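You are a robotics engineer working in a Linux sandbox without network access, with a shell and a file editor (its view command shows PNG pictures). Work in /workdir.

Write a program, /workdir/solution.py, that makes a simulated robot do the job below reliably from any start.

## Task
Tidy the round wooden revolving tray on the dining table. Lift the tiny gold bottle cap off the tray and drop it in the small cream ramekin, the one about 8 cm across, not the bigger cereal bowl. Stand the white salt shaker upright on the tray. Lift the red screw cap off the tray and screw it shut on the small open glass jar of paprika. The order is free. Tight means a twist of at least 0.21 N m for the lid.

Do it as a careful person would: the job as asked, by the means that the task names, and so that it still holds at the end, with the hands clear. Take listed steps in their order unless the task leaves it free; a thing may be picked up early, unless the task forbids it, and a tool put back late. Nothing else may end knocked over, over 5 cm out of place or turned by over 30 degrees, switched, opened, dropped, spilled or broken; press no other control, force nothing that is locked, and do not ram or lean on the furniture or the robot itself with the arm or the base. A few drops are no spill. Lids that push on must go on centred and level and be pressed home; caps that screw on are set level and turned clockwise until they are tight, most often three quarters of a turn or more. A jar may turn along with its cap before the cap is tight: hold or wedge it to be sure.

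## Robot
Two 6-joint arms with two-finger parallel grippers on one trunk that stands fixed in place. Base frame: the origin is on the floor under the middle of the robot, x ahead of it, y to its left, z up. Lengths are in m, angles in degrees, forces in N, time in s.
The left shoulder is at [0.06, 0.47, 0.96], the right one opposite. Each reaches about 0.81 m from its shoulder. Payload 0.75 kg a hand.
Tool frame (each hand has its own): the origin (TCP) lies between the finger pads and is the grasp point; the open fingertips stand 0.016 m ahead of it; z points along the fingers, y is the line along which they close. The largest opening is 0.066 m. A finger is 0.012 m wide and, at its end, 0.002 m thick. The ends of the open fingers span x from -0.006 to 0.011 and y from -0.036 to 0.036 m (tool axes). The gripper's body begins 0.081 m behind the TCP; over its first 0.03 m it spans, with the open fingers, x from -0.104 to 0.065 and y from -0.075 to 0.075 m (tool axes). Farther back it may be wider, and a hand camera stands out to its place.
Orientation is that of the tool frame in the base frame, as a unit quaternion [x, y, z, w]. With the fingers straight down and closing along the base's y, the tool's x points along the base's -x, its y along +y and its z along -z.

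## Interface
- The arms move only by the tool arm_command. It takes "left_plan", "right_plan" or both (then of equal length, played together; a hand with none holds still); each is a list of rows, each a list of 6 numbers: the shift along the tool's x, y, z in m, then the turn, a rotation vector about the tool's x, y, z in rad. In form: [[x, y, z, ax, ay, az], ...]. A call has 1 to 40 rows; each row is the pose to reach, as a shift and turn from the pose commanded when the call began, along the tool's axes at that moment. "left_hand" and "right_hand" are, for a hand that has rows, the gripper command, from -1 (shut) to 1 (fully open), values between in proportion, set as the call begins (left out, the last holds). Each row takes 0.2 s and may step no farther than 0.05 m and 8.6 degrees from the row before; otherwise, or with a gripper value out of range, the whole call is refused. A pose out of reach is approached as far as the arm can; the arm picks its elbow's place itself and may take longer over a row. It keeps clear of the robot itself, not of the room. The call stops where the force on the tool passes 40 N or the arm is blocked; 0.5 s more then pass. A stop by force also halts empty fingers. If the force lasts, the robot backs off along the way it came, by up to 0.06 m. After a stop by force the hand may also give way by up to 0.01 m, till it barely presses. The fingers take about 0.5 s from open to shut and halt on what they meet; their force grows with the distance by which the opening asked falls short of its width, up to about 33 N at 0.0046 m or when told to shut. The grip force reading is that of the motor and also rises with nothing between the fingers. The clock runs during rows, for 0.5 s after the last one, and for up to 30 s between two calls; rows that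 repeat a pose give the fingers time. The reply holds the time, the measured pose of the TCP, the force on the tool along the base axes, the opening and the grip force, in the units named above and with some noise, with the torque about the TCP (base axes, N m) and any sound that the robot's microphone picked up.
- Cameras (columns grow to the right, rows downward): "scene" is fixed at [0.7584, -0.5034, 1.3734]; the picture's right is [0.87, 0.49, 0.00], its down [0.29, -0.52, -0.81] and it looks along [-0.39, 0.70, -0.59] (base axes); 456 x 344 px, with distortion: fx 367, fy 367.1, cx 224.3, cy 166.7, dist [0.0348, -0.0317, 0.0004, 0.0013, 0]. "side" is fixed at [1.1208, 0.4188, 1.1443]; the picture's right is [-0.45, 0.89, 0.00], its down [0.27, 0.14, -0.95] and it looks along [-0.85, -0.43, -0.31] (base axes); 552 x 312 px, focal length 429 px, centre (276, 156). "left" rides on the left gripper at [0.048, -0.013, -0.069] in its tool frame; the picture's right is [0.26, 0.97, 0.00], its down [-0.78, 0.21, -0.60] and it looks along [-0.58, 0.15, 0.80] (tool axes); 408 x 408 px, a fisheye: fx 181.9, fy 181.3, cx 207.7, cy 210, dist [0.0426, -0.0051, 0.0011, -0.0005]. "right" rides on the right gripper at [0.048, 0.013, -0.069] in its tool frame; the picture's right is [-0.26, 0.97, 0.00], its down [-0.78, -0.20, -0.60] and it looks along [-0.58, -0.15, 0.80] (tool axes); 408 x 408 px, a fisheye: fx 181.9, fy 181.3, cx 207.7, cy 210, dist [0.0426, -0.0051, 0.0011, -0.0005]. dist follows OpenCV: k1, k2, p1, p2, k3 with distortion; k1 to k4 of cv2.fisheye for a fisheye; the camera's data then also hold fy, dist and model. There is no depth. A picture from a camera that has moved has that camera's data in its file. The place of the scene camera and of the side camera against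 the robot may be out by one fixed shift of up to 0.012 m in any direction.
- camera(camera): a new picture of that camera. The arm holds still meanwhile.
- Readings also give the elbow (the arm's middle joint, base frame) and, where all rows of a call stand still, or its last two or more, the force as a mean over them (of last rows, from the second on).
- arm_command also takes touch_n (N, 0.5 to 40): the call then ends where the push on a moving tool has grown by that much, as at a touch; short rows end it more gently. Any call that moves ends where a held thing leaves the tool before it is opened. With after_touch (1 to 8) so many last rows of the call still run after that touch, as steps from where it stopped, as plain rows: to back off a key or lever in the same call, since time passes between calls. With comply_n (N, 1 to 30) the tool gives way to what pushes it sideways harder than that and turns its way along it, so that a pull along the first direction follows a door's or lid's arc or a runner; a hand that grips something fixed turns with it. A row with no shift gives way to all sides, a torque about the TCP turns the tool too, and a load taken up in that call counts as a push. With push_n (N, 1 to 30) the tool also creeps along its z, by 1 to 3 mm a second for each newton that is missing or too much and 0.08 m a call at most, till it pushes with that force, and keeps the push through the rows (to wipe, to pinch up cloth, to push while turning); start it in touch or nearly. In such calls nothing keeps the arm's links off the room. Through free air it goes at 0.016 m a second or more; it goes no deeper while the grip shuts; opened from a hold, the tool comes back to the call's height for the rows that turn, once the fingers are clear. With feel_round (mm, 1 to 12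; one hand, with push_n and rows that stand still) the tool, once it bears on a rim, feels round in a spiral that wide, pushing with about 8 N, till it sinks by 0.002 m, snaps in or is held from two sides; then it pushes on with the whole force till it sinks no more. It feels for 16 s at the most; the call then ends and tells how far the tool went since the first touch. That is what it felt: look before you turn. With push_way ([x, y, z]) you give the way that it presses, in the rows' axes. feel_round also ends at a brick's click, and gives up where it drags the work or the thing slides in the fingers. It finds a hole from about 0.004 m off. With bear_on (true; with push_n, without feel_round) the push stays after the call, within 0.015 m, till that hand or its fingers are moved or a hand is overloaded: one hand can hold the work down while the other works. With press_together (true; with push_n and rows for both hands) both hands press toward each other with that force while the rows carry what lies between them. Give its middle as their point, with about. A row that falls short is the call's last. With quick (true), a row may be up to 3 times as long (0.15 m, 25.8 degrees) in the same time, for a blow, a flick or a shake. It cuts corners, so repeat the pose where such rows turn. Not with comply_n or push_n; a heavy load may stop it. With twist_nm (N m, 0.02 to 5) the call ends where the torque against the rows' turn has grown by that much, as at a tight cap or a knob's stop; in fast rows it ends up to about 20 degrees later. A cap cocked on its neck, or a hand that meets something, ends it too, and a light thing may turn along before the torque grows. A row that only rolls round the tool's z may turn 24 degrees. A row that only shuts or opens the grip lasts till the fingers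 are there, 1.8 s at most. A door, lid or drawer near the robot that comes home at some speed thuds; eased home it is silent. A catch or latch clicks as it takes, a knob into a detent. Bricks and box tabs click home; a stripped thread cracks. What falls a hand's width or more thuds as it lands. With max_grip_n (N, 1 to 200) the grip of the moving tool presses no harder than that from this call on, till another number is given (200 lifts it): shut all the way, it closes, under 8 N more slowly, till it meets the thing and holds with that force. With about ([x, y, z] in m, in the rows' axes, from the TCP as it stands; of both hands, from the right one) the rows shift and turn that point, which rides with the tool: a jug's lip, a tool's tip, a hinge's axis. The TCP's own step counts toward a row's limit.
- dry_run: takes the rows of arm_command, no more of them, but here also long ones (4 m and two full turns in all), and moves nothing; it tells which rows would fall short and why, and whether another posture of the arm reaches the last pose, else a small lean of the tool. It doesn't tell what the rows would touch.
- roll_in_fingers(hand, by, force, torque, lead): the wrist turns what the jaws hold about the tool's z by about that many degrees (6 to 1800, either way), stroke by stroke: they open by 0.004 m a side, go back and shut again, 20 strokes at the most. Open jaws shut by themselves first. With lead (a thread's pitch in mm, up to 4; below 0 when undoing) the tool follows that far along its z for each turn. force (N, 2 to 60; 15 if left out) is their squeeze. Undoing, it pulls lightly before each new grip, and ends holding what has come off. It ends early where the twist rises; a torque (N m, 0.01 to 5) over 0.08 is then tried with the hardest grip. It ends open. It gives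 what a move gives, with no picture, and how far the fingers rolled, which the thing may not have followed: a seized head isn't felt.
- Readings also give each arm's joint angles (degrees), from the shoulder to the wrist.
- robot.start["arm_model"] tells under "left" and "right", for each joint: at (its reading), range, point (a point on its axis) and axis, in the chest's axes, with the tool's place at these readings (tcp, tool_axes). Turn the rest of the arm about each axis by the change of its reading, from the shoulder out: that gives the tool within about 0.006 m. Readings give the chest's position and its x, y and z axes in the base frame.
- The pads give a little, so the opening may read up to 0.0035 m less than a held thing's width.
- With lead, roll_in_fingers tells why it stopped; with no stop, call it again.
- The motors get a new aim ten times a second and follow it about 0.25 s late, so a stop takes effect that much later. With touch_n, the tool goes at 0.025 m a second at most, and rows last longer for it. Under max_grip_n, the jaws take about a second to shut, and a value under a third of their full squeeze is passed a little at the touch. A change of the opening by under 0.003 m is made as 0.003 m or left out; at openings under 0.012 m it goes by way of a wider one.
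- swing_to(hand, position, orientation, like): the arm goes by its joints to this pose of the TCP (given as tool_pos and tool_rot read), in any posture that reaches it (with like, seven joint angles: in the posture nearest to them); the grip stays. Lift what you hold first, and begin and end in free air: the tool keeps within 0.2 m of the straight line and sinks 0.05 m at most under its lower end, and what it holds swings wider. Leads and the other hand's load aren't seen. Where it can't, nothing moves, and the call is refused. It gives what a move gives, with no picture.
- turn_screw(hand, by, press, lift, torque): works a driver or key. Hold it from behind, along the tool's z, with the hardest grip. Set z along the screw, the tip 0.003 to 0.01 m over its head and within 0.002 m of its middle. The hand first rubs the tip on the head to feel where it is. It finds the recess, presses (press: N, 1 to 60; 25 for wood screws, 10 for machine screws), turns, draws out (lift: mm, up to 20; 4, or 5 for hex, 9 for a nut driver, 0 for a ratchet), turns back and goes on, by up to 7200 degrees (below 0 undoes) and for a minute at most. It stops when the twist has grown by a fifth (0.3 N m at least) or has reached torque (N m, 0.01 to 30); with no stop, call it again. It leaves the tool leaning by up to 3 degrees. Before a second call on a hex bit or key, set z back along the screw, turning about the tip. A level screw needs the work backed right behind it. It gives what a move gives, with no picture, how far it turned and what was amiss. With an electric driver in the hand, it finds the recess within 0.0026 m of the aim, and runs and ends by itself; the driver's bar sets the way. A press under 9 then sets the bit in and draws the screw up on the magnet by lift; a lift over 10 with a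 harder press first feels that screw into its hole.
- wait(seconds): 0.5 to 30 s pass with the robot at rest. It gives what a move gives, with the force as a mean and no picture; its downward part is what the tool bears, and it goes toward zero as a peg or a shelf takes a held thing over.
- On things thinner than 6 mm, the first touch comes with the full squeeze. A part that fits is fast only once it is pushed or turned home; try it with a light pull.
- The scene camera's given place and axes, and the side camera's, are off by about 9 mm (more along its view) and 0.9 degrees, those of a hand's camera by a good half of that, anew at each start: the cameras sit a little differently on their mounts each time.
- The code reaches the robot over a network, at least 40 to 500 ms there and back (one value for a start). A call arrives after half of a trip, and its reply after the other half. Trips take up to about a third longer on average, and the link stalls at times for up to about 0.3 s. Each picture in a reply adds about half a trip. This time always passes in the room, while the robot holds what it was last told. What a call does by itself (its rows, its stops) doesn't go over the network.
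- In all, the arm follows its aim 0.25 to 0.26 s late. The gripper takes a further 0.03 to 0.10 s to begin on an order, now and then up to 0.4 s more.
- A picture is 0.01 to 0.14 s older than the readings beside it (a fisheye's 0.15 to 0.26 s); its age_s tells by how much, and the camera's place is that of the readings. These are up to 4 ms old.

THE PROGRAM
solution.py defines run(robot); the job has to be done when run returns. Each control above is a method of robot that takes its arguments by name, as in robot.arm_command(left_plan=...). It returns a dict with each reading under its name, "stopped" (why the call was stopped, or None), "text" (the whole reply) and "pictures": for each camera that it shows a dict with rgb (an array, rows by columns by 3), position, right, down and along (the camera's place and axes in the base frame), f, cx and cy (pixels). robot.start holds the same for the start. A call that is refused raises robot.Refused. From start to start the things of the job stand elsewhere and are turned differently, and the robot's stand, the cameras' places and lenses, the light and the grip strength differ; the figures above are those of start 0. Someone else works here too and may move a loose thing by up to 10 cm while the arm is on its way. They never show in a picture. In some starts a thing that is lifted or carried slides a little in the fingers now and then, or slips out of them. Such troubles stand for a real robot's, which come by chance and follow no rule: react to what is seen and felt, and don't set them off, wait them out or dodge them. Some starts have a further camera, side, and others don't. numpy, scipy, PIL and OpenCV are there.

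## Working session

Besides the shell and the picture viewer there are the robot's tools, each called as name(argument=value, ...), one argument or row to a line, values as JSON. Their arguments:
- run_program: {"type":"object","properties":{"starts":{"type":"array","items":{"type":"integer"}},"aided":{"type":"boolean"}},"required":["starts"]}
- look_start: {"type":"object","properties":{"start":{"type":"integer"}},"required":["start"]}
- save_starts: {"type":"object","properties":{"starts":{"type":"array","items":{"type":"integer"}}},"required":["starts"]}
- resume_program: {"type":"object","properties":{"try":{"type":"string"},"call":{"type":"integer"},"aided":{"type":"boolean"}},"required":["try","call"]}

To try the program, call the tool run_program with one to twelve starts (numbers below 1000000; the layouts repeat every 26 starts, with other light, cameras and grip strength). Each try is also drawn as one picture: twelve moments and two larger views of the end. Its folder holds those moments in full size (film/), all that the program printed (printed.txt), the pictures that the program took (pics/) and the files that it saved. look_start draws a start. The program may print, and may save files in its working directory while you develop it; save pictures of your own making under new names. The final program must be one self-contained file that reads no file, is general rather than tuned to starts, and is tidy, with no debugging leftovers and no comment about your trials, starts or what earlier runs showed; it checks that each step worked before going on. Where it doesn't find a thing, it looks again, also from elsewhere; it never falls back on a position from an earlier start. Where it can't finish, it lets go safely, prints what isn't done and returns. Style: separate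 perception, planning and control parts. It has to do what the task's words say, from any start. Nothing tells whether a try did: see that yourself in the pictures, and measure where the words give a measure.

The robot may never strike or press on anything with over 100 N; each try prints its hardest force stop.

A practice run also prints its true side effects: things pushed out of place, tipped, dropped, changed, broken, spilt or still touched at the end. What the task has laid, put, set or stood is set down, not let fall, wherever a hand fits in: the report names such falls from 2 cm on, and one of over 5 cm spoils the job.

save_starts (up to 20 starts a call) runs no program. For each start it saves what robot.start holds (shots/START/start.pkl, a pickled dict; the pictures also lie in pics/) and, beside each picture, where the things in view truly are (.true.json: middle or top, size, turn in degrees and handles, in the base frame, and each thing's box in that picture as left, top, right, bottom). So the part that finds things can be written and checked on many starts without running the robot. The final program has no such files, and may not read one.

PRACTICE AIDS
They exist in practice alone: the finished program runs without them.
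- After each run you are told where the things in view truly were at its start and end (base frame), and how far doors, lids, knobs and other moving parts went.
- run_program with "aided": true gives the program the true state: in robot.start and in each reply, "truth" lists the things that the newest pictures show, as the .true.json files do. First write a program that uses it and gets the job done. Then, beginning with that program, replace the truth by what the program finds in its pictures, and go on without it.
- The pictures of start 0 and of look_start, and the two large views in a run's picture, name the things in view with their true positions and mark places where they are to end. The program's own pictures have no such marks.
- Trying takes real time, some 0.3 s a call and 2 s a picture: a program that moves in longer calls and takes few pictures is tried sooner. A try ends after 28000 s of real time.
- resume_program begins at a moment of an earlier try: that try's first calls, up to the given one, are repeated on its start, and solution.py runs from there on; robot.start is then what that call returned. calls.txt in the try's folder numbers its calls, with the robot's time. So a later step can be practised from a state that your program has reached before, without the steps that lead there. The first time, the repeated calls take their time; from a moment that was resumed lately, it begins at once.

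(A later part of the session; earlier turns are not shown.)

```bash
cd /workdir; mkdir -p dev; cat > dev/summary.py <<'E'
import pickle, json, numpy as np, glob, os
for s in range(40):
    d=pickle.load(open(f'shots/{s}/start.pkl','rb'))
    T={}
    for f in glob.glob(f'shots/{s}/pics/*.true.json'):
        for t in json.load(open(f))['things']: T[t['name']]=t
    print(s, list(d['pictures']), 'L',d['left_tool_pos'],'R',d['right_tool_pos'], 'chest', d['chest position'], 'scene', d['pictures']['scene']['position'])
    print('    ', ' | '.join(f"{n[:8]} {t.get('centre',t.get('top'))} {t.get('size','')} {'T%d'%t['tilt'] if t.get('tilt') else ''}" for n,t in T.items() if n!='revolving tray top'))
E
python3 dev/summary.py
```

```text
0 ['scene', 'right', 'left', 'side'] L [0.2983, 0.1917, 1.0882] R [0.3489, -0.0573, 0.9759] chest [0.0001, -0.0, 0.9601] scene [ 0.7584 -0.5034  1.3734]
     bottle c [0.661, 0.12, 0.78] [0.029, 0.029, 0.006]  | ramekin [0.332, 0.31, 0.77] [0.084, 0.08, 0.041]  | salt sha [0.643, -0.132, 0.791] [0.042, 0.042, 0.082]  | middle o [0.582, 0.054, 0.777] [0.2, 0.2]  | spice ja [0.383, 0.087, 0.8] [0.043, 0.043, 0.1]  | lid [0.497, 0.069, 0.786] [0.039, 0.039, 0.018] 
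1 ['scene', 'right', 'left', 'side'] L [0.3441, 0.0828, 0.9985] R [0.3474, -0.2975, 1.0619] chest [-0.0, 0.0, 0.96] scene [ 0.7636 -0.4388  1.631 ]
     bottle c [0.479, -0.226, 0.78] [0.029, 0.029, 0.006]  | ramekin [0.593, 0.075, 0.77] [0.084, 0.08, 0.041]  | salt sha [0.425, -0.412, 0.791] [0.042, 0.042, 0.082]  | middle o [0.45, -0.194, 0.777] [0.2, 0.2]  | spice ja [0.318, 0.059, 0.8] [0.043, 0.043, 0.1]  | lid [0.4, -0.124, 0.786] [0.039, 0.039, 0.018] 
2 ['scene', 'right', 'left', 'side'] L [0.3324, 0.329, 1.0633] R [0.2875, 0.0349, 0.9749] chest [-0.0, 0.0003, 0.96] scene [0.7501 0.6305 1.5293]
     bottle c [0.508, 0.202, 0.78] [0.029, 0.029, 0.006]  | ramekin [0.39, 0.361, 0.77] [0.084, 0.08, 0.041]  | salt sha [0.604, -0.107, 0.791] [0.042, 0.042, 0.082]  | middle o [0.503, 0.134, 0.777] [0.2, 0.2]  | spice ja [0.227, 0.334, 0.8] [0.043, 0.043, 0.1]  | lid [0.418, 0.148, 0.786] [0.039, 0.039, 0.018]  | blue dis [0.621, 0.438, 0.751]  
3 ['scene', 'right', 'left', 'side'] L [0.2884, -0.0226, 0.9743] R [0.3331, -0.3408, 1.1081] chest [-0.0001, 0.0, 0.96] scene [ 0.8042 -0.3207  1.586 ]
     bottle c [0.362, -0.273, 0.78] [0.029, 0.029, 0.006]  | ramekin [0.542, 0.026, 0.77] [0.084, 0.08, 0.041]  | salt sha [0.39, -0.441, 0.791] [0.042, 0.042, 0.082]  | middle o [0.45, -0.227, 0.777] [0.2, 0.2]  | spice ja [0.341, -0.053, 0.8] [0.043, 0.043, 0.1]  | lid [0.4, -0.157, 0.786] [0.039, 0.039, 0.018] 
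4 ['scene', 'right', 'left', 'side'] L [0.3526, 0.224, 1.0093] R [0.3484, -0.0612, 1.016] chest [-0.0002, 0.0001, 0.9601] scene [ 1.1152 -0.0241  1.3364]
     bottle c [0.593, 0.192, 0.78] [0.029, 0.029, 0.006]  | ramekin [0.387, 0.329, 0.77] [0.084, 0.08, 0.041]  | salt sha [0.626, -0.173, 0.791] [0.042, 0.042, 0.082]  | middle o [0.551, 0.085, 0.777] [0.2, 0.2]  | spice ja [0.322, 0.145, 0.8] [0.043, 0.043, 0.1]  | lid [0.466, 0.1, 0.786] [0.039, 0.039, 0.018]  | blue dis [0.656, 0.403, 0.751]  
5 ['scene', 'right', 'left', 'side'] L [0.3717, 0.2708, 1.0423] R [0.279, -0.0787, 1.0697] chest [-0.0001, -0.0001, 0.96] scene [0.1538 0.9536 1.6071]
     bottle c [0.546, -0.021, 0.78] [0.029, 0.029, 0.006]  | ramekin [0.437, 0.229, 0.77] [0.084, 0.08, 0.041]  | salt sha [0.626, -0.15, 0.791] [0.042, 0.042, 0.082]  | middle o [0.586, 0.05, 0.777] [0.2, 0.2]  | spice ja [0.339, 0.206, 0.8] [0.043, 0.043, 0.1]  | lid [0.501, 0.064, 0.786] [0.039, 0.039, 0.018]  | blue dis [0.621, 0.438, 0.751]  
6 ['scene', 'right', 'left', 'side'] L [0.354, 0.0002, 0.974] R [0.4101, -0.38, 1.052] chest [-0.0, 0.0001, 0.96] scene [ 0.9582 -0.1591  1.499 ]
     bottle c [0.405, -0.269, 0.78] [0.029, 0.029, 0.006]  | ramekin [0.434, 0.075, 0.77] [0.084, 0.08, 0.041]  | salt sha [0.436, -0.476, 0.791] [0.042, 0.042, 0.082]  | middle o [0.45, -0.238, 0.777] [0.2, 0.2]  | spice ja [0.501, -0.018, 0.8] [0.043, 0.043, 0.1]  | lid [0.4, -0.168, 0.786] [0.039, 0.039, 0.018]  | sugar ti [0.7, -0.528, 0.831] [0.103, 0.102, 0.034]  | mug [0.413, -0.696, 0.796] [0.117, 0.08, 0.092]  | sugar ti [0.7, -0.528, 0.787] [0.096, 0.096, 0.075] 
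7 ['scene', 'right', 'left', 'side'] L [0.4022, 0.3305, 1.0561] R [0.3528, 0.0122, 0.967] chest [0.0001, -0.0001, 0.9599] scene [0.4157 0.8126 1.3917]
     bottle c [0.573, 0.155, 0.78] [0.029, 0.029, 0.006]  | ramekin [0.292, 0.398, 0.77] [0.084, 0.08, 0.041]  | salt sha [0.643, -0.113, 0.791] [0.042, 0.042, 0.082]  | middle o [0.501, 0.135, 0.777] [0.2, 0.2]  | spice ja [0.266, 0.197, 0.8] [0.043, 0.043, 0.1]  | lid [0.417, 0.149, 0.786] [0.039, 0.039, 0.018]  | blue dis [0.621, 0.438, 0.751]  
8 ['scene', 'right', 'left', 'side'] L [0.4153, 0.2807, 1.053] R [0.353, -0.0218, 0.9747] chest [0.0001, -0.0, 0.9599] scene [ 1.0039 -0.391   1.3552]
     bottle c [0.606, 0.175, 0.78] [0.029, 0.029, 0.006]  | ramekin [0.442, 0.327, 0.77] [0.084, 0.08, 0.041]  | salt sha [0.635, -0.134, 0.791] [0.042, 0.042, 0.082]  | middle o [0.54, 0.097, 0.777] [0.2, 0.2]  | spice ja [0.256, 0.174, 0.8] [0.043, 0.043, 0.1]  | lid [0.455, 0.111, 0.786] [0.039, 0.039, 0.018]  | blue dis [0.656, 0.403, 0.751]  
9 ['scene', 'right', 'left', 'side'] L [0.3504, 0.3618, 1.0392] R [0.3933, -0.6096, 0.9626] chest [-0.0001, 0.0, 0.96] scene [0.3037 1.0146 1.7232]
     bottle c [0.524, 0.117, 0.78] [0.029, 0.029, 0.006]  | ramekin [0.374, 0.377, 0.77] [0.084, 0.08, 0.041]  | salt sha [0.567, -0.119, 0.791] [0.042, 0.042, 0.082]  | middle o [0.513, 0.123, 0.777] [0.2, 0.2]  | spice ja [0.338, 0.249, 0.8] [0.043, 0.043, 0.1]  | lid [0.429, 0.137, 0.786] [0.039, 0.039, 0.018]  | blue dis [0.621, 0.438, 0.751]  
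10 ['scene', 'right', 'left', 'side'] L [0.3359, 0.3868, 1.0818] R [0.3959, -0.4712, 1.0365] chest [0.0001, 0.0001, 0.9598] scene [ 0.2894 -0.5187  1.6873]
     bottle c [0.414, 0.113, 0.78] [0.029, 0.029, 0.006]  | ramekin [0.337, 0.393, 0.77] [0.084, 0.08, 0.041]  | salt sha [0.542, -0.068, 0.791] [0.042, 0.042, 0.082]  | middle o [0.436, 0.201, 0.777] [0.2, 0.2]  | spice ja [0.285, 0.315, 0.8] [0.043, 0.043, 0.1]  | lid [0.351, 0.215, 0.786] [0.039, 0.039, 0.018]  | blue dis [0.621, 0.438, 0.751]  
11 ['scene', 'right', 'left', 'side'] L [0.3298, 0.3847, 1.073] R [0.4065, -0.5728, 0.965] chest [-0.0001, -0.0, 0.96] scene [-0.2992  0.3572  1.5412]
     bottle c [0.477, 0.108, 0.78] [0.029, 0.029, 0.006]  | ramekin [0.414, 0.41, 0.77] [0.084, 0.08, 0.041]  | salt sha [0.585, -0.083, 0.791] [0.042, 0.042, 0.082]  | middle o [0.521, 0.186, 0.777] [0.2, 0.2]  | spice ja [0.276, 0.331, 0.8] [0.043, 0.043, 0.1]  | lid [0.436, 0.2, 0.786] [0.039, 0.039, 0.018] 
12 ['scene', 'right', 'left', 'side'] L [0.3731, 0.3561, 1.067] R [0.3534, -0.011, 0.9742] chest [0.0001, -0.0001, 0.9599] scene [ 0.1877 -0.3647  1.5306]
     bottle c [0.561, 0.039, 0.78] [0.029, 0.029, 0.006]  | ramekin [0.297, 0.351, 0.77] [0.084, 0.08, 0.041]  | salt sha [0.561, -0.062, 0.791] [0.042, 0.042, 0.082]  | middle o [0.51, 0.126, 0.777] [0.2, 0.2]  | spice ja [0.252, 0.235, 0.8] [0.043, 0.043, 0.1]  | lid [0.425, 0.141, 0.786] [0.039, 0.039, 0.018]  | blue dis [0.621, 0.438, 0.751]  
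13 ['scene', 'right', 'left', 'side'] L [0.3464, 0.0703, 0.9753] R [0.4168, -0.3563, 1.0775] chest [-0.0001, -0.0, 0.9599] scene [0.6764 0.801  1.4921]
     bottle c [0.484, -0.126, 0.78] [0.029, 0.029, 0.006]  | ramekin [0.537, 0.039, 0.77] [0.084, 0.08, 0.041]  | salt sha [0.422, -0.445, 0.791] [0.042, 0.042, 0.082]  | middle o [0.45, -0.202, 0.777] [0.2, 0.2]  | spice ja [0.412, 0.068, 0.8] [0.043, 0.043, 0.1]  | lid [0.4, -0.132, 0.786] [0.039, 0.039, 0.018]  | sugar ti [0.7, -0.492, 0.831] [0.103, 0.102, 0.034]  | sugar ti [0.7, -0.492, 0.787] [0.096, 0.096, 0.075]  | mug [0.413, -0.696, 0.796] [0.117, 0.08, 0.092] 
14 ['scene', 'right', 'left', 'side'] L [0.3952, 0.2549, 1.0148] R [0.2834, -0.06, 1.0502] chest [0.0002, 0.0001, 0.9601] scene [0.2818 0.624  1.5233]
     bottle c [0.569, 0.09, 0.78] [0.029, 0.029, 0.006]  | ramekin [0.354, 0.314, 0.77] [0.084, 0.08, 0.041]  | salt sha [0.629, -0.2, 0.791] [0.042, 0.042, 0.082]  | middle o [0.593, 0.044, 0.777] [0.2, 0.2]  | spice ja [0.332, 0.106, 0.8] [0.043, 0.043, 0.1]  | lid [0.508, 0.058, 0.786] [0.039, 0.039, 0.018]  | blue dis [0.656, 0.403, 0.751]  
15 ['scene', 'right', 'left', 'side'] L [0.2916, 0.3842, 1.0952] R [0.4037, -0.5806, 0.9631] chest [-0.0002, 0.0002, 0.9599] scene [ 0.1438 -0.7813  1.5216]
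     bottle c [0.508, 0.124, 0.78] [0.029, 0.029, 0.006]  | ramekin [0.307, 0.324, 0.77] [0.084, 0.08, 0.041]  | salt sha [0.585, 0.01, 0.791] [0.042, 0.042, 0.082]  | middle o [0.462, 0.174, 0.777] [0.2, 0.2]  | spice ja [0.251, 0.231, 0.8] [0.043, 0.043, 0.1]  | lid [0.378, 0.188, 0.786] [0.039, 0.039, 0.018] 
16 ['scene', 'right', 'left', 'side'] L [0.3541, -0.0012, 0.9739] R [0.357, -0.3718, 1.0099] chest [-0.0002, 0.0002, 0.9599] scene [ 0.8963 -0.2291  1.4721]
     bottle c [0.512, -0.139, 0.78] [0.029, 0.029, 0.006]  | ramekin [0.399, 0.044, 0.77] [0.084, 0.08, 0.041]  | salt sha [0.325, -0.449, 0.791] [0.042, 0.042, 0.082]  | middle o [0.45, -0.209, 0.777] [0.2, 0.2]  | spice ja [0.31, -0.006, 0.8] [0.043, 0.043, 0.1]  | lid [0.4, -0.139, 0.786] [0.039, 0.039, 0.018]  | mug [0.413, -0.696, 0.796] [0.117, 0.08, 0.092]  | sugar ti [0.7, -0.499, 0.831] [0.103, 0.102, 0.034]  | sugar ti [0.7, -0.499, 0.787] [0.096, 0.096, 0.075] 
17 ['scene', 'right', 'left', 'side'] L [0.3103, 0.1713, 1.0927] R [0.3664, -0.6608, 0.9631] chest [0.0001, -0.0001, 0.96] scene [ 1.0241 -0.5828  1.4661]
     bottle c [0.615, -0.065, 0.78] [0.029, 0.029, 0.006]  | ramekin [0.344, 0.356, 0.77] [0.084, 0.08, 0.041]  | salt sha [0.626, -0.145, 0.791] [0.042, 0.042, 0.082]  | middle o [0.589, 0.047, 0.777] [0.2, 0.2]  | spice ja [0.29, 0.188, 0.8] [0.043, 0.043, 0.1]  | lid [0.504, 0.061, 0.786] [0.039, 0.039, 0.018] 
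18 ['scene', 'right', 'left', 'side'] L [0.4452, 0.3669, 1.0191] R [0.3427, -0.0844, 0.9756] chest [0.0, -0.0, 0.9601] scene [ 0.6823 -0.5513  1.3531]
     bottle c [0.585, 0.079, 0.78] [0.029, 0.029, 0.006]  | ramekin [0.436, 0.296, 0.77] [0.084, 0.08, 0.041]  | salt sha [0.583, -0.158, 0.791] [0.042, 0.042, 0.082]  | middle o [0.578, 0.058, 0.777] [0.2, 0.2]  | spice ja [0.33, 0.221, 0.8] [0.043, 0.043, 0.1]  | lid [0.494, 0.072, 0.786] [0.039, 0.039, 0.018]  | blue dis [0.621, 0.438, 0.751]  
19 ['scene', 'right', 'left', 'side'] L [0.3493, 0.0591, 1.0206] R [0.3738, -0.2952, 1.0666] chest [-0.0001, -0.0001, 0.96] scene [ 0.9299 -0.4456  1.4464]
     bottle c [0.534, -0.175, 0.78] [0.029, 0.029, 0.006]  | ramekin [0.572, 0.074, 0.77] [0.084, 0.08, 0.041]  | salt sha [0.432, -0.359, 0.791] [0.042, 0.042, 0.082]  | middle o [0.45, -0.16, 0.777] [0.2, 0.2]  | spice ja [0.426, 0.036, 0.8] [0.043, 0.043, 0.1]  | lid [0.4, -0.09, 0.786] [0.039, 0.039, 0.018]  | sugar ti [0.7, -0.45, 0.831] [0.103, 0.102, 0.034] 
20 ['scene', 'right', 'left', 'side'] L [0.3966, 0.4323, 1.0212] R [0.3535, -0.013, 0.9747] chest [-0.0001, 0.0001, 0.9602] scene [ 0.6902 -0.5072  1.8852]
     bottle c [0.563, 0.155, 0.78] [0.029, 0.029, 0.006]  | ramekin [0.334, 0.419, 0.77] [0.084, 0.08, 0.041]  | salt sha [0.548, -0.122, 0.791] [0.042, 0.042, 0.082]  | middle o [0.488, 0.148, 0.777] [0.2, 0.2]  | spice ja [0.226, 0.32, 0.8] [0.043, 0.043, 0.1]  | lid [0.403, 0.163, 0.786] [0.039, 0.039, 0.018]  | blue dis [0.621, 0.438, 0.751]  
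21 ['scene', 'right', 'left', 'side'] L [0.3374, 0.4746, 1.0958] R [0.29, 0.0107, 1.0381] chest [0.0, -0.0002, 0.96] scene [-0.4859  0.5841  1.5913]
     bottle c [0.504, 0.219, 0.78] [0.029, 0.029, 0.006]  | ramekin [0.348, 0.447, 0.77] [0.084, 0.08, 0.041]  | salt sha [0.528, -0.031, 0.791] [0.042, 0.042, 0.082]  | middle o [0.467, 0.24, 0.777] [0.2, 0.2]  | spice ja [0.257, 0.298, 0.8] [0.043, 0.043, 0.1]  | lid [0.382, 0.254, 0.786] [0.039, 0.039, 0.018] 
22 ['scene', 'right', 'left', 'side'] L [0.3056, 0.3858, 1.0635] R [0.4029, -0.5877, 0.9947] chest [0.0001, 0.0001, 0.9599] scene [ 0.9699 -0.1132  1.6893]
     bottle c [0.541, 0.077, 0.78] [0.029, 0.029, 0.006]  | ramekin [0.228, 0.326, 0.77] [0.084, 0.08, 0.041]  | salt sha [0.573, -0.142, 0.791] [0.042, 0.042, 0.082]  | middle o [0.484, 0.153, 0.777] [0.2, 0.2]  | spice ja [0.341, 0.353, 0.8] [0.043, 0.043, 0.1]  | lid [0.399, 0.167, 0.786] [0.039, 0.039, 0.018]  | blue dis [0.621, 0.438, 0.751]  
23 ['scene', 'right', 'left', 'side'] L [0.3902, 0.4519, 1.0309] R [0.3537, 0.0041, 0.974] chest [-0.0002, 0.0001, 0.9601] scene [1.2146 0.6695 1.5809]
     bottle c [0.488, 0.284, 0.78] [0.029, 0.029, 0.006]  | ramekin [0.317, 0.39, 0.77] [0.084, 0.08, 0.041]  | salt sha [0.568, -0.067, 0.791] [0.042, 0.042, 0.082]  | middle o [0.476, 0.161, 0.777] [0.2, 0.2]  | spice ja [0.218, 0.329, 0.8] [0.043, 0.043, 0.1]  | lid [0.391, 0.175, 0.786] [0.039, 0.039, 0.018]  | blue dis [0.621, 0.438, 0.751]  
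24 ['scene', 'right', 'left', 'side'] L [0.4009, 0.3649, 1.0714] R [0.3529, -0.0168, 0.9744] chest [-0.0001, -0.0, 0.9598] scene [ 0.7771 -0.1612  1.5978]
     bottle c [0.518, 0.068, 0.78] [0.029, 0.029, 0.006]  | ramekin [0.343, 0.428, 0.77] [0.084, 0.08, 0.041]  | salt sha [0.588, -0.079, 0.791] [0.042, 0.042, 0.082]  | middle o [0.47, 0.167, 0.777] [0.2, 0.2]  | spice ja [0.268, 0.18, 0.8] [0.043, 0.043, 0.1]  | lid [0.385, 0.181, 0.786] [0.039, 0.039, 0.018]  | blue dis [0.621, 0.438, 0.751]  
25 ['scene', 'right', 'left', 'side'] L [0.4674, 0.3429, 1.0103] R [0.3522, -0.0334, 0.9752] chest [0.0001, -0.0, 0.9603] scene [ 0.8564 -0.2646  1.5194]
     bottle c [0.508, 0.138, 0.78] [0.029, 0.029, 0.006]  | ramekin [0.296, 0.351, 0.77] [0.084, 0.08, 0.041]  | salt sha [0.615, -0.161, 0.791] [0.042, 0.042, 0.082]  | middle o [0.504, 0.132, 0.777] [0.2, 0.2]  | spice ja [0.287, 0.156, 0.8] [0.043, 0.043, 0.1]  | lid [0.419, 0.146, 0.786] [0.039, 0.039, 0.018]  | blue dis [0.621, 0.438, 0.751]  
26 ['scene', 'right', 'left', 'side'] L [0.3142, 0.1632, 1.038] R [0.2843, -0.0563, 1.0556] chest [0.0001, -0.0002, 0.9602] scene [1.1032 0.2033 1.3453]
     bottle c [0.661, 0.119, 0.78] [0.029, 0.029, 0.006]  | ramekin [0.332, 0.31, 0.77] [0.084, 0.08, 0.041]  | salt sha [0.643, -0.132, 0.791] [0.042, 0.042, 0.082]  | middle o [0.582, 0.054, 0.777] [0.2, 0.2]  | spice ja [0.383, 0.087, 0.8] [0.043, 0.043, 0.1]  | lid [0.497, 0.068, 0.786] [0.039, 0.039, 0.018] 
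27 ['scene', 'right', 'left', 'side'] L [0.3491, 0.0564, 1.0101] R [0.4176, -0.3164, 1.05] chest [-0.0001, -0.0, 0.9599] scene [ 0.9218 -0.1717  1.5785]
     bottle c [0.479, -0.226, 0.78] [0.029, 0.029, 0.006]  | ramekin [0.593, 0.075, 0.77] [0.084, 0.08, 0.041]  | salt sha [0.425, -0.412, 0.791] [0.042, 0.042, 0.082]  | middle o [0.45, -0.194, 0.777] [0.2, 0.2]  | spice ja [0.318, 0.059, 0.8] [0.043, 0.043, 0.1]  | lid [0.4, -0.124, 0.786] [0.039, 0.039, 0.018]  | sugar ti [0.7, -0.484, 0.831] [0.103, 0.102, 0.034]  | sugar ti [0.7, -0.484, 0.787] [0.096, 0.096, 0.075] 
28 ['scene', 'right', 'left', 'side'] L [0.3185, 0.4433, 1.0963] R [0.289, 0.0108, 0.9745] chest [0.0002, 0.0, 0.9601] scene [1.1109 0.2091 1.3847]
     bottle c [0.508, 0.201, 0.78] [0.029, 0.029, 0.006]  | ramekin [0.39, 0.361, 0.77] [0.084, 0.08, 0.041]  | salt sha [0.604, -0.108, 0.791] [0.042, 0.042, 0.082]  | middle o [0.503, 0.134, 0.777] [0.2, 0.2]  | spice ja [0.227, 0.334, 0.8] [0.043, 0.043, 0.1]  | lid [0.418, 0.148, 0.786] [0.039, 0.039, 0.018] 
29 ['scene', 'right', 'left', 'side'] L [0.2886, 0.0314, 1.0442] R [0.3369, -0.3148, 1.0841] chest [-0.0001, 0.0, 0.96] scene [ 0.9403 -0.2085  1.483 ]
     bottle c [0.362, -0.273, 0.78] [0.029, 0.029, 0.006]  | ramekin [0.542, 0.026, 0.77] [0.084, 0.08, 0.041]  | salt sha [0.39, -0.441, 0.791] [0.042, 0.042, 0.082]  | middle o [0.45, -0.227, 0.777] [0.2, 0.2]  | spice ja [0.341, -0.053, 0.8] [0.043, 0.043, 0.1]  | lid [0.4, -0.157, 0.786] [0.039, 0.039, 0.018] 
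30 ['scene', 'right', 'left', 'side'] L [0.3011, 0.1859, 1.0844] R [0.3521, -0.034, 1.0136] chest [-0.0001, -0.0, 0.9599] scene [0.4097 0.6628 1.4797]
     bottle c [0.593, 0.192, 0.78] [0.029, 0.029, 0.006]  | ramekin [0.387, 0.329, 0.77] [0.084, 0.08, 0.041]  | salt sha [0.626, -0.173, 0.791] [0.042, 0.042, 0.082]  | middle o [0.551, 0.086, 0.777] [0.2, 0.2]  | spice ja [0.322, 0.145, 0.8] [0.043, 0.043, 0.1]  | lid [0.466, 0.1, 0.786] [0.039, 0.039, 0.018] 
31 ['scene', 'right', 'left', 'side'] L [0.3711, 0.28, 1.076] R [0.3638, -0.6676, 0.9955] chest [0.0001, -0.0002, 0.9599] scene [-0.0237  0.4314  1.6544]
     bottle c [0.546, -0.021, 0.78] [0.029, 0.029, 0.006]  | ramekin [0.437, 0.229, 0.77] [0.084, 0.08, 0.041]  | salt sha [0.626, -0.15, 0.791] [0.042, 0.042, 0.082]  | middle o [0.586, 0.05, 0.777] [0.2, 0.2]  | spice ja [0.339, 0.206, 0.8] [0.043, 0.043, 0.1]  | lid [0.501, 0.064, 0.786] [0.039, 0.039, 0.018]  | blue dis [0.621, 0.438, 0.751]  
32 ['scene', 'right', 'left', 'side'] L [0.354, 0.0089, 0.9739] R [0.3591, -0.3993, 1.0447] chest [-0.0, 0.0001, 0.9599] scene [0.6777 0.4414 1.3819]
     bottle c [0.405, -0.269, 0.78] [0.029, 0.029, 0.006]  | ramekin [0.434, 0.075, 0.77] [0.084, 0.08, 0.041]  | salt sha [0.436, -0.476, 0.791] [0.042, 0.042, 0.082]  | middle o [0.45, -0.238, 0.777] [0.2, 0.2]  | spice ja [0.501, -0.018, 0.8] [0.043, 0.043, 0.1]  | lid [0.4, -0.168, 0.786] [0.039, 0.039, 0.018]  | mug [0.413, -0.696, 0.796] [0.117, 0.08, 0.092]  | sugar ti [0.7, -0.528, 0.831] [0.103, 0.102, 0.034] 
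33 ['scene', 'right', 'left', 'side'] L [0.3441, 0.3447, 1.1] R [0.2889, 0.0153, 0.9749] chest [0.0001, -0.0, 0.9599] scene [-0.3505  0.4967  1.8163]
     bottle c [0.573, 0.155, 0.78] [0.029, 0.029, 0.006]  | ramekin [0.292, 0.398, 0.77] [0.084, 0.08, 0.041]  | salt sha [0.643, -0.113, 0.791] [0.042, 0.042, 0.082]  | middle o [0.501, 0.135, 0.777] [0.2, 0.2]  | spice ja [0.266, 0.197, 0.8] [0.043, 0.043, 0.1]  | lid [0.417, 0.149, 0.786] [0.039, 0.039, 0.018] 
34 ['scene', 'right', 'left', 'side'] L [0.3335, 0.2527, 1.0937] R [0.2852, -0.0532, 1.0681] chest [-0.0001, 0.0001, 0.9601] scene [0.8939 0.1536 1.6384]
     bottle c [0.606, 0.175, 0.78] [0.029, 0.029, 0.006]  | ramekin [0.442, 0.327, 0.77] [0.084, 0.08, 0.041]  | salt sha [0.635, -0.134, 0.791] [0.042, 0.042, 0.082]  | middle o [0.54, 0.097, 0.777] [0.2, 0.2]  | spice ja [0.256, 0.174, 0.8] [0.043, 0.043, 0.1]  | lid [0.455, 0.111, 0.786] [0.039, 0.039, 0.018] 
35 ['scene', 'right', 'left', 'side'] L [0.3701, 0.2978, 1.0807] R [0.3516, -0.0406, 0.9751] chest [0.0001, 0.0001, 0.9599] scene [-0.1866  0.4826  1.3162]
     bottle c [0.524, 0.117, 0.78] [0.029, 0.029, 0.006]  | ramekin [0.374, 0.377, 0.77] [0.084, 0.08, 0.041]  | salt sha [0.567, -0.119, 0.791] [0.042, 0.042, 0.082]  | middle o [0.513, 0.123, 0.777] [0.2, 0.2]  | spice ja [0.338, 0.249, 0.8] [0.043, 0.043, 0.1]  | lid [0.429, 0.137, 0.786] [0.039, 0.039, 0.018]  | blue dis [0.621, 0.438, 0.751]  
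36 ['scene', 'right', 'left', 'side'] L [0.3181, 0.4218, 1.0944] R [0.3536, -0.0005, 0.974] chest [-0.0, 0.0002, 0.96] scene [ 0.8889 -0.2281  1.4213]
     bottle c [0.414, 0.113, 0.78] [0.029, 0.029, 0.006]  | ramekin [0.337, 0.393, 0.77] [0.084, 0.08, 0.041]  | salt sha [0.542, -0.068, 0.791] [0.042, 0.042, 0.082]  | middle o [0.436, 0.201, 0.777] [0.2, 0.2]  | spice ja [0.285, 0.315, 0.8] [0.043, 0.043, 0.1]  | lid [0.351, 0.215, 0.786] [0.039, 0.039, 0.018] 
37 ['scene', 'right', 'left', 'side'] L [0.3624, 0.369, 1.0622] R [0.2867, 0.0444, 0.977] chest [-0.0, -0.0, 0.96] scene [0.6096 0.7383 1.4885]
     bottle c [0.477, 0.108, 0.78] [0.029, 0.029, 0.006]  | ramekin [0.414, 0.41, 0.77] [0.084, 0.08, 0.041]  | salt sha [0.585, -0.083, 0.791] [0.042, 0.042, 0.082]  | middle o [0.521, 0.186, 0.777] [0.2, 0.2]  | spice ja [0.276, 0.331, 0.8] [0.043, 0.043, 0.1]  | lid [0.436, 0.2, 0.786] [0.039, 0.039, 0.018]  | blue dis [0.656, 0.474, 0.751]  
38 ['scene', 'right', 'left', 'side'] L [0.3515, 0.2872, 1.005] R [0.3939, -0.6083, 0.9631] chest [-0.0001, 0.0001, 0.96] scene [ 0.1206 -0.5922  1.7389]
     bottle c [0.561, 0.039, 0.78] [0.029, 0.029, 0.006]  | ramekin [0.297, 0.351, 0.77] [0.084, 0.08, 0.041]  | salt sha [0.561, -0.062, 0.791] [0.042, 0.042, 0.082]  | middle o [0.51, 0.126, 0.777] [0.2, 0.2]  | spice ja [0.252, 0.235, 0.8] [0.043, 0.043, 0.1]  | lid [0.425, 0.141, 0.786] [0.039, 0.039, 0.018]  | blue dis [0.621, 0.438, 0.751]  
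39 ['scene', 'right', 'left', 'side'] L [0.349, 0.0595, 1.0103] R [0.3402, -0.2439, 1.0879] chest [0.0001, -0.0003, 0.9602] scene [0.7566 1.0031 1.891 ]
     bottle c [0.484, -0.126, 0.78] [0.029, 0.029, 0.006]  | ramekin [0.537, 0.039, 0.77] [0.084, 0.08, 0.041]  | salt sha [0.422, -0.445, 0.791] [0.042, 0.042, 0.082]  | middle o [0.45, -0.202, 0.777] [0.2, 0.2]  | spice ja [0.412, 0.068, 0.8] [0.043, 0.043, 0.1]  | lid [0.4, -0.132, 0.786] [0.039, 0.039, 0.018] 
```

```bash
cd /workdir; cat > dev/sheet.py <<'E'
import pickle, numpy as np, cv2, sys
cam=sys.argv[1]; ss=eval(sys.argv[2]); nc=int(sys.argv[3])
ims=[]
for s in ss:
    d=pickle.load(open(f'shots/{s}/start.pkl','rb'))
    if cam in d['pictures']:
        im=d['pictures'][cam]['rgb'][:,:,::-1].copy()
        cv2.putText(im,f'{s} {im.shape[1]}x{im.shape[0]}',(5,18),0,0.6,(0,255,0),2)
        ims.append(im)
H=max(i.shape[0] for i in ims); W=max(i.shape[1] for i in ims)
nr=(len(ims)+nc-1)//nc
out=np.zeros((H*nr,W*nc,3),np.uint8)
for k,i in enumerate(ims): out[k//nc*H:k//nc*H+i.shape[0],k%nc*W:k%nc*W+i.shape[1]]=i
cv2.imwrite(sys.argv[4],out)
E
python3 dev/sheet.py scene "range(0,12)" 4 dev/s1.png; python3 dev/sheet.py scene "range(12,28)" 4 dev/s2.png
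```

```text
(no output)
```

View /workdir/dev/s1.png

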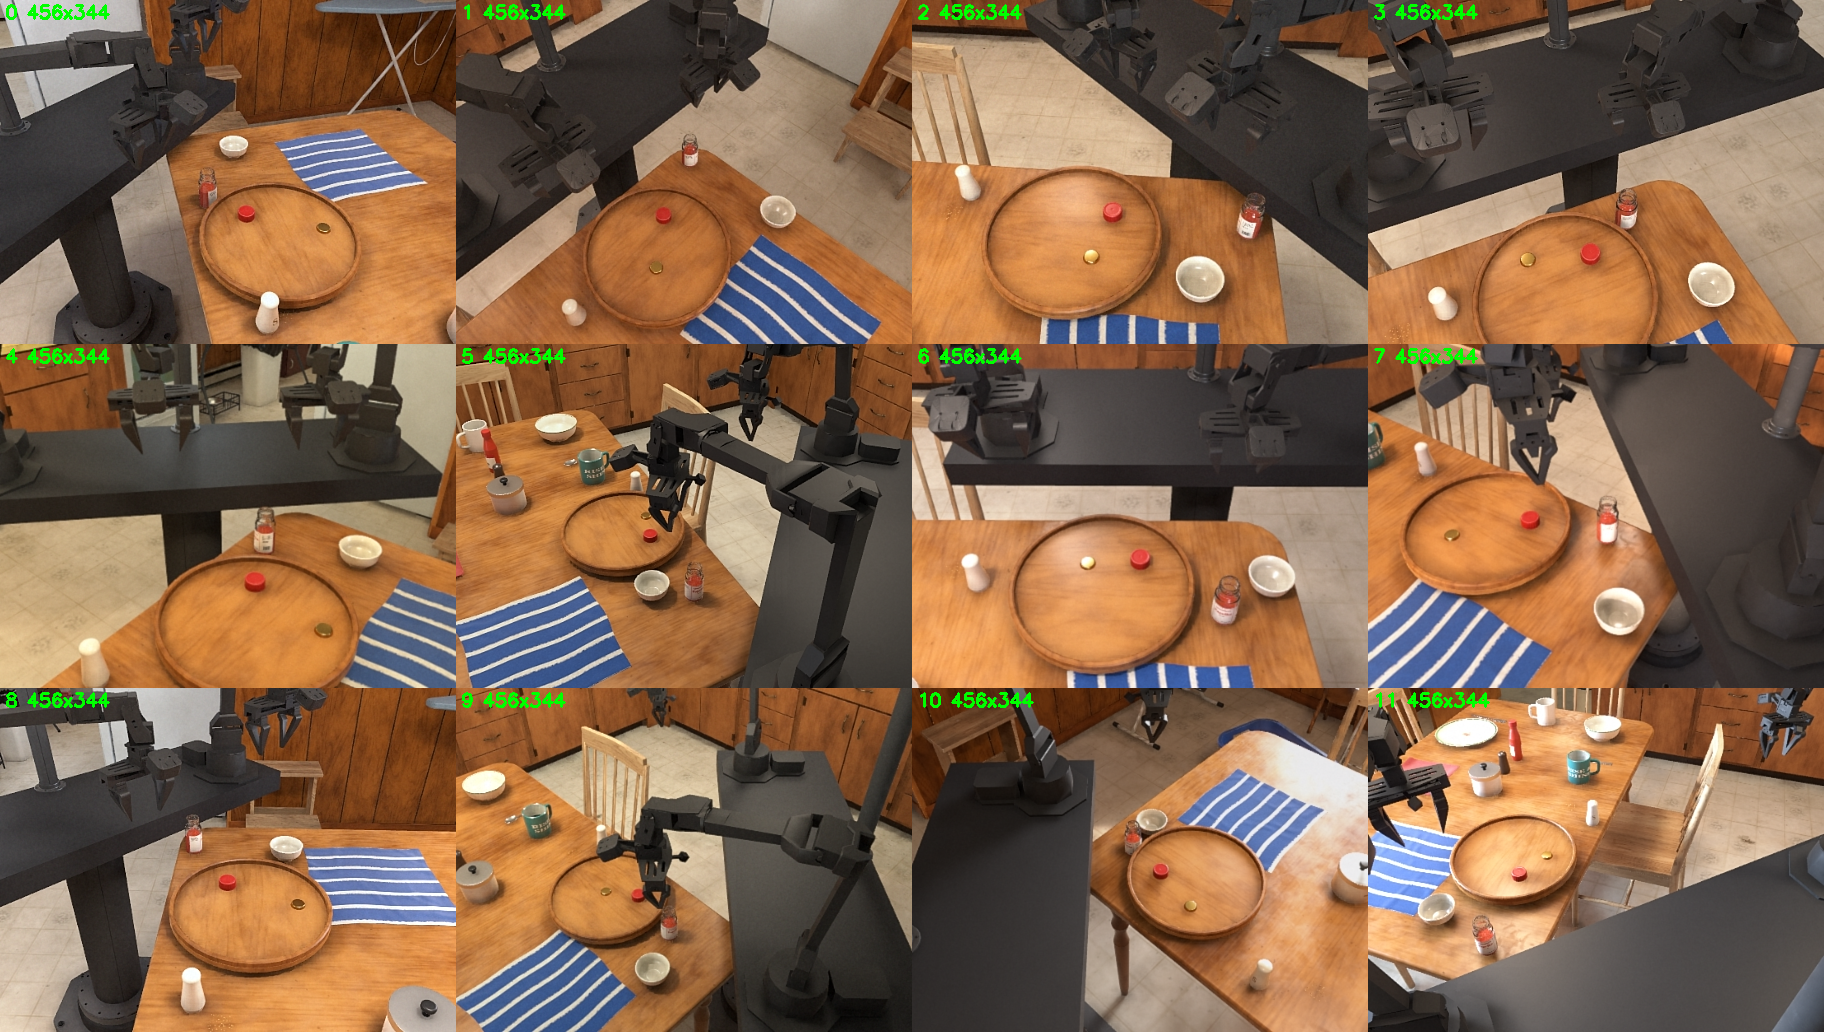

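View /workdir/dev/s2.png

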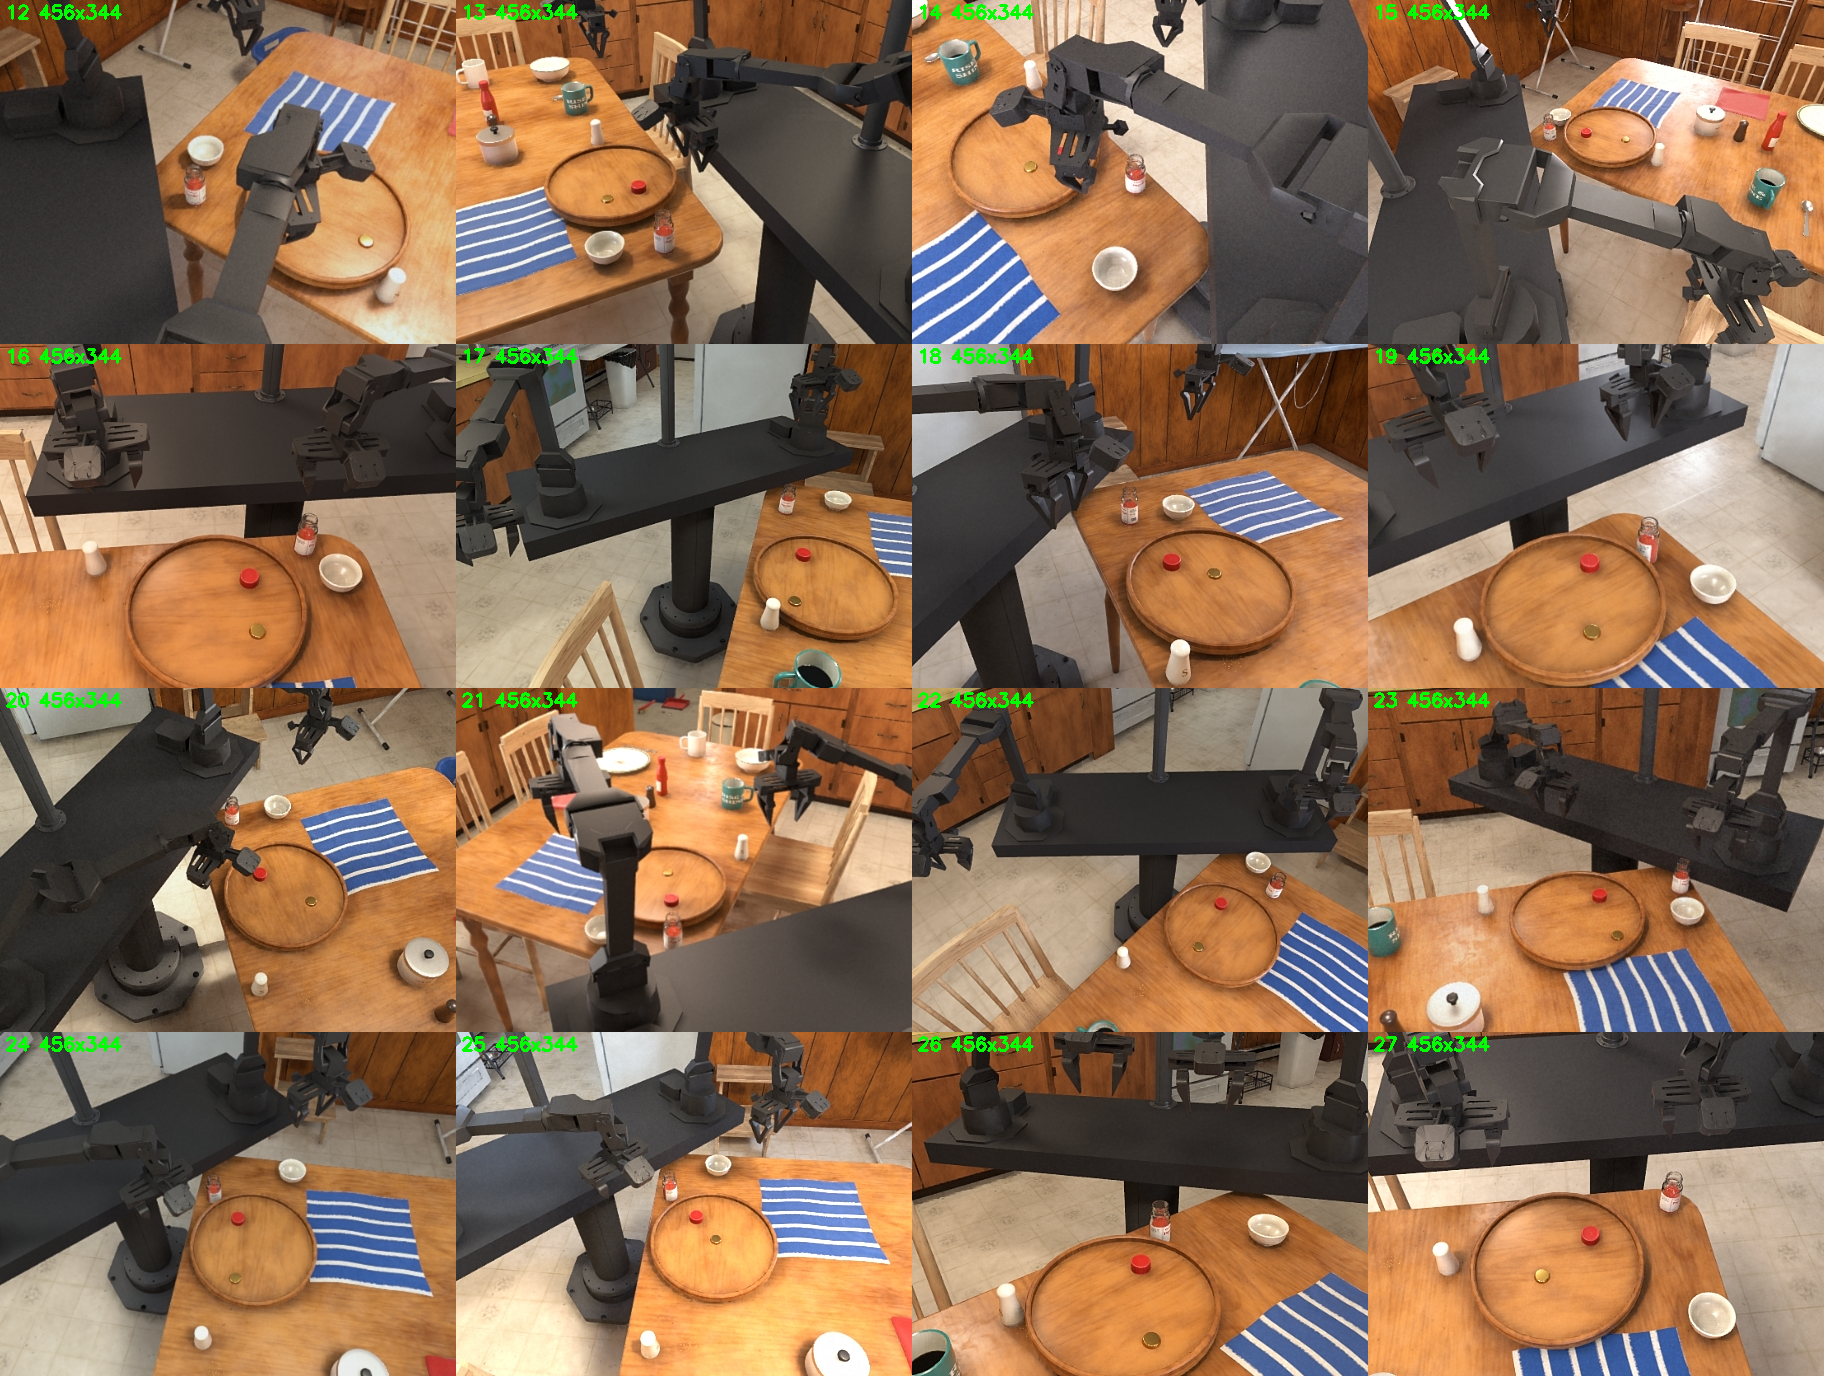

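```bash
cd /workdir; python3 dev/sheet.py side "range(0,12)" 3 dev/s1.png; python3 dev/sheet.py left "range(0,8)" 4 dev/s2.png
```

```text
(no output)
```

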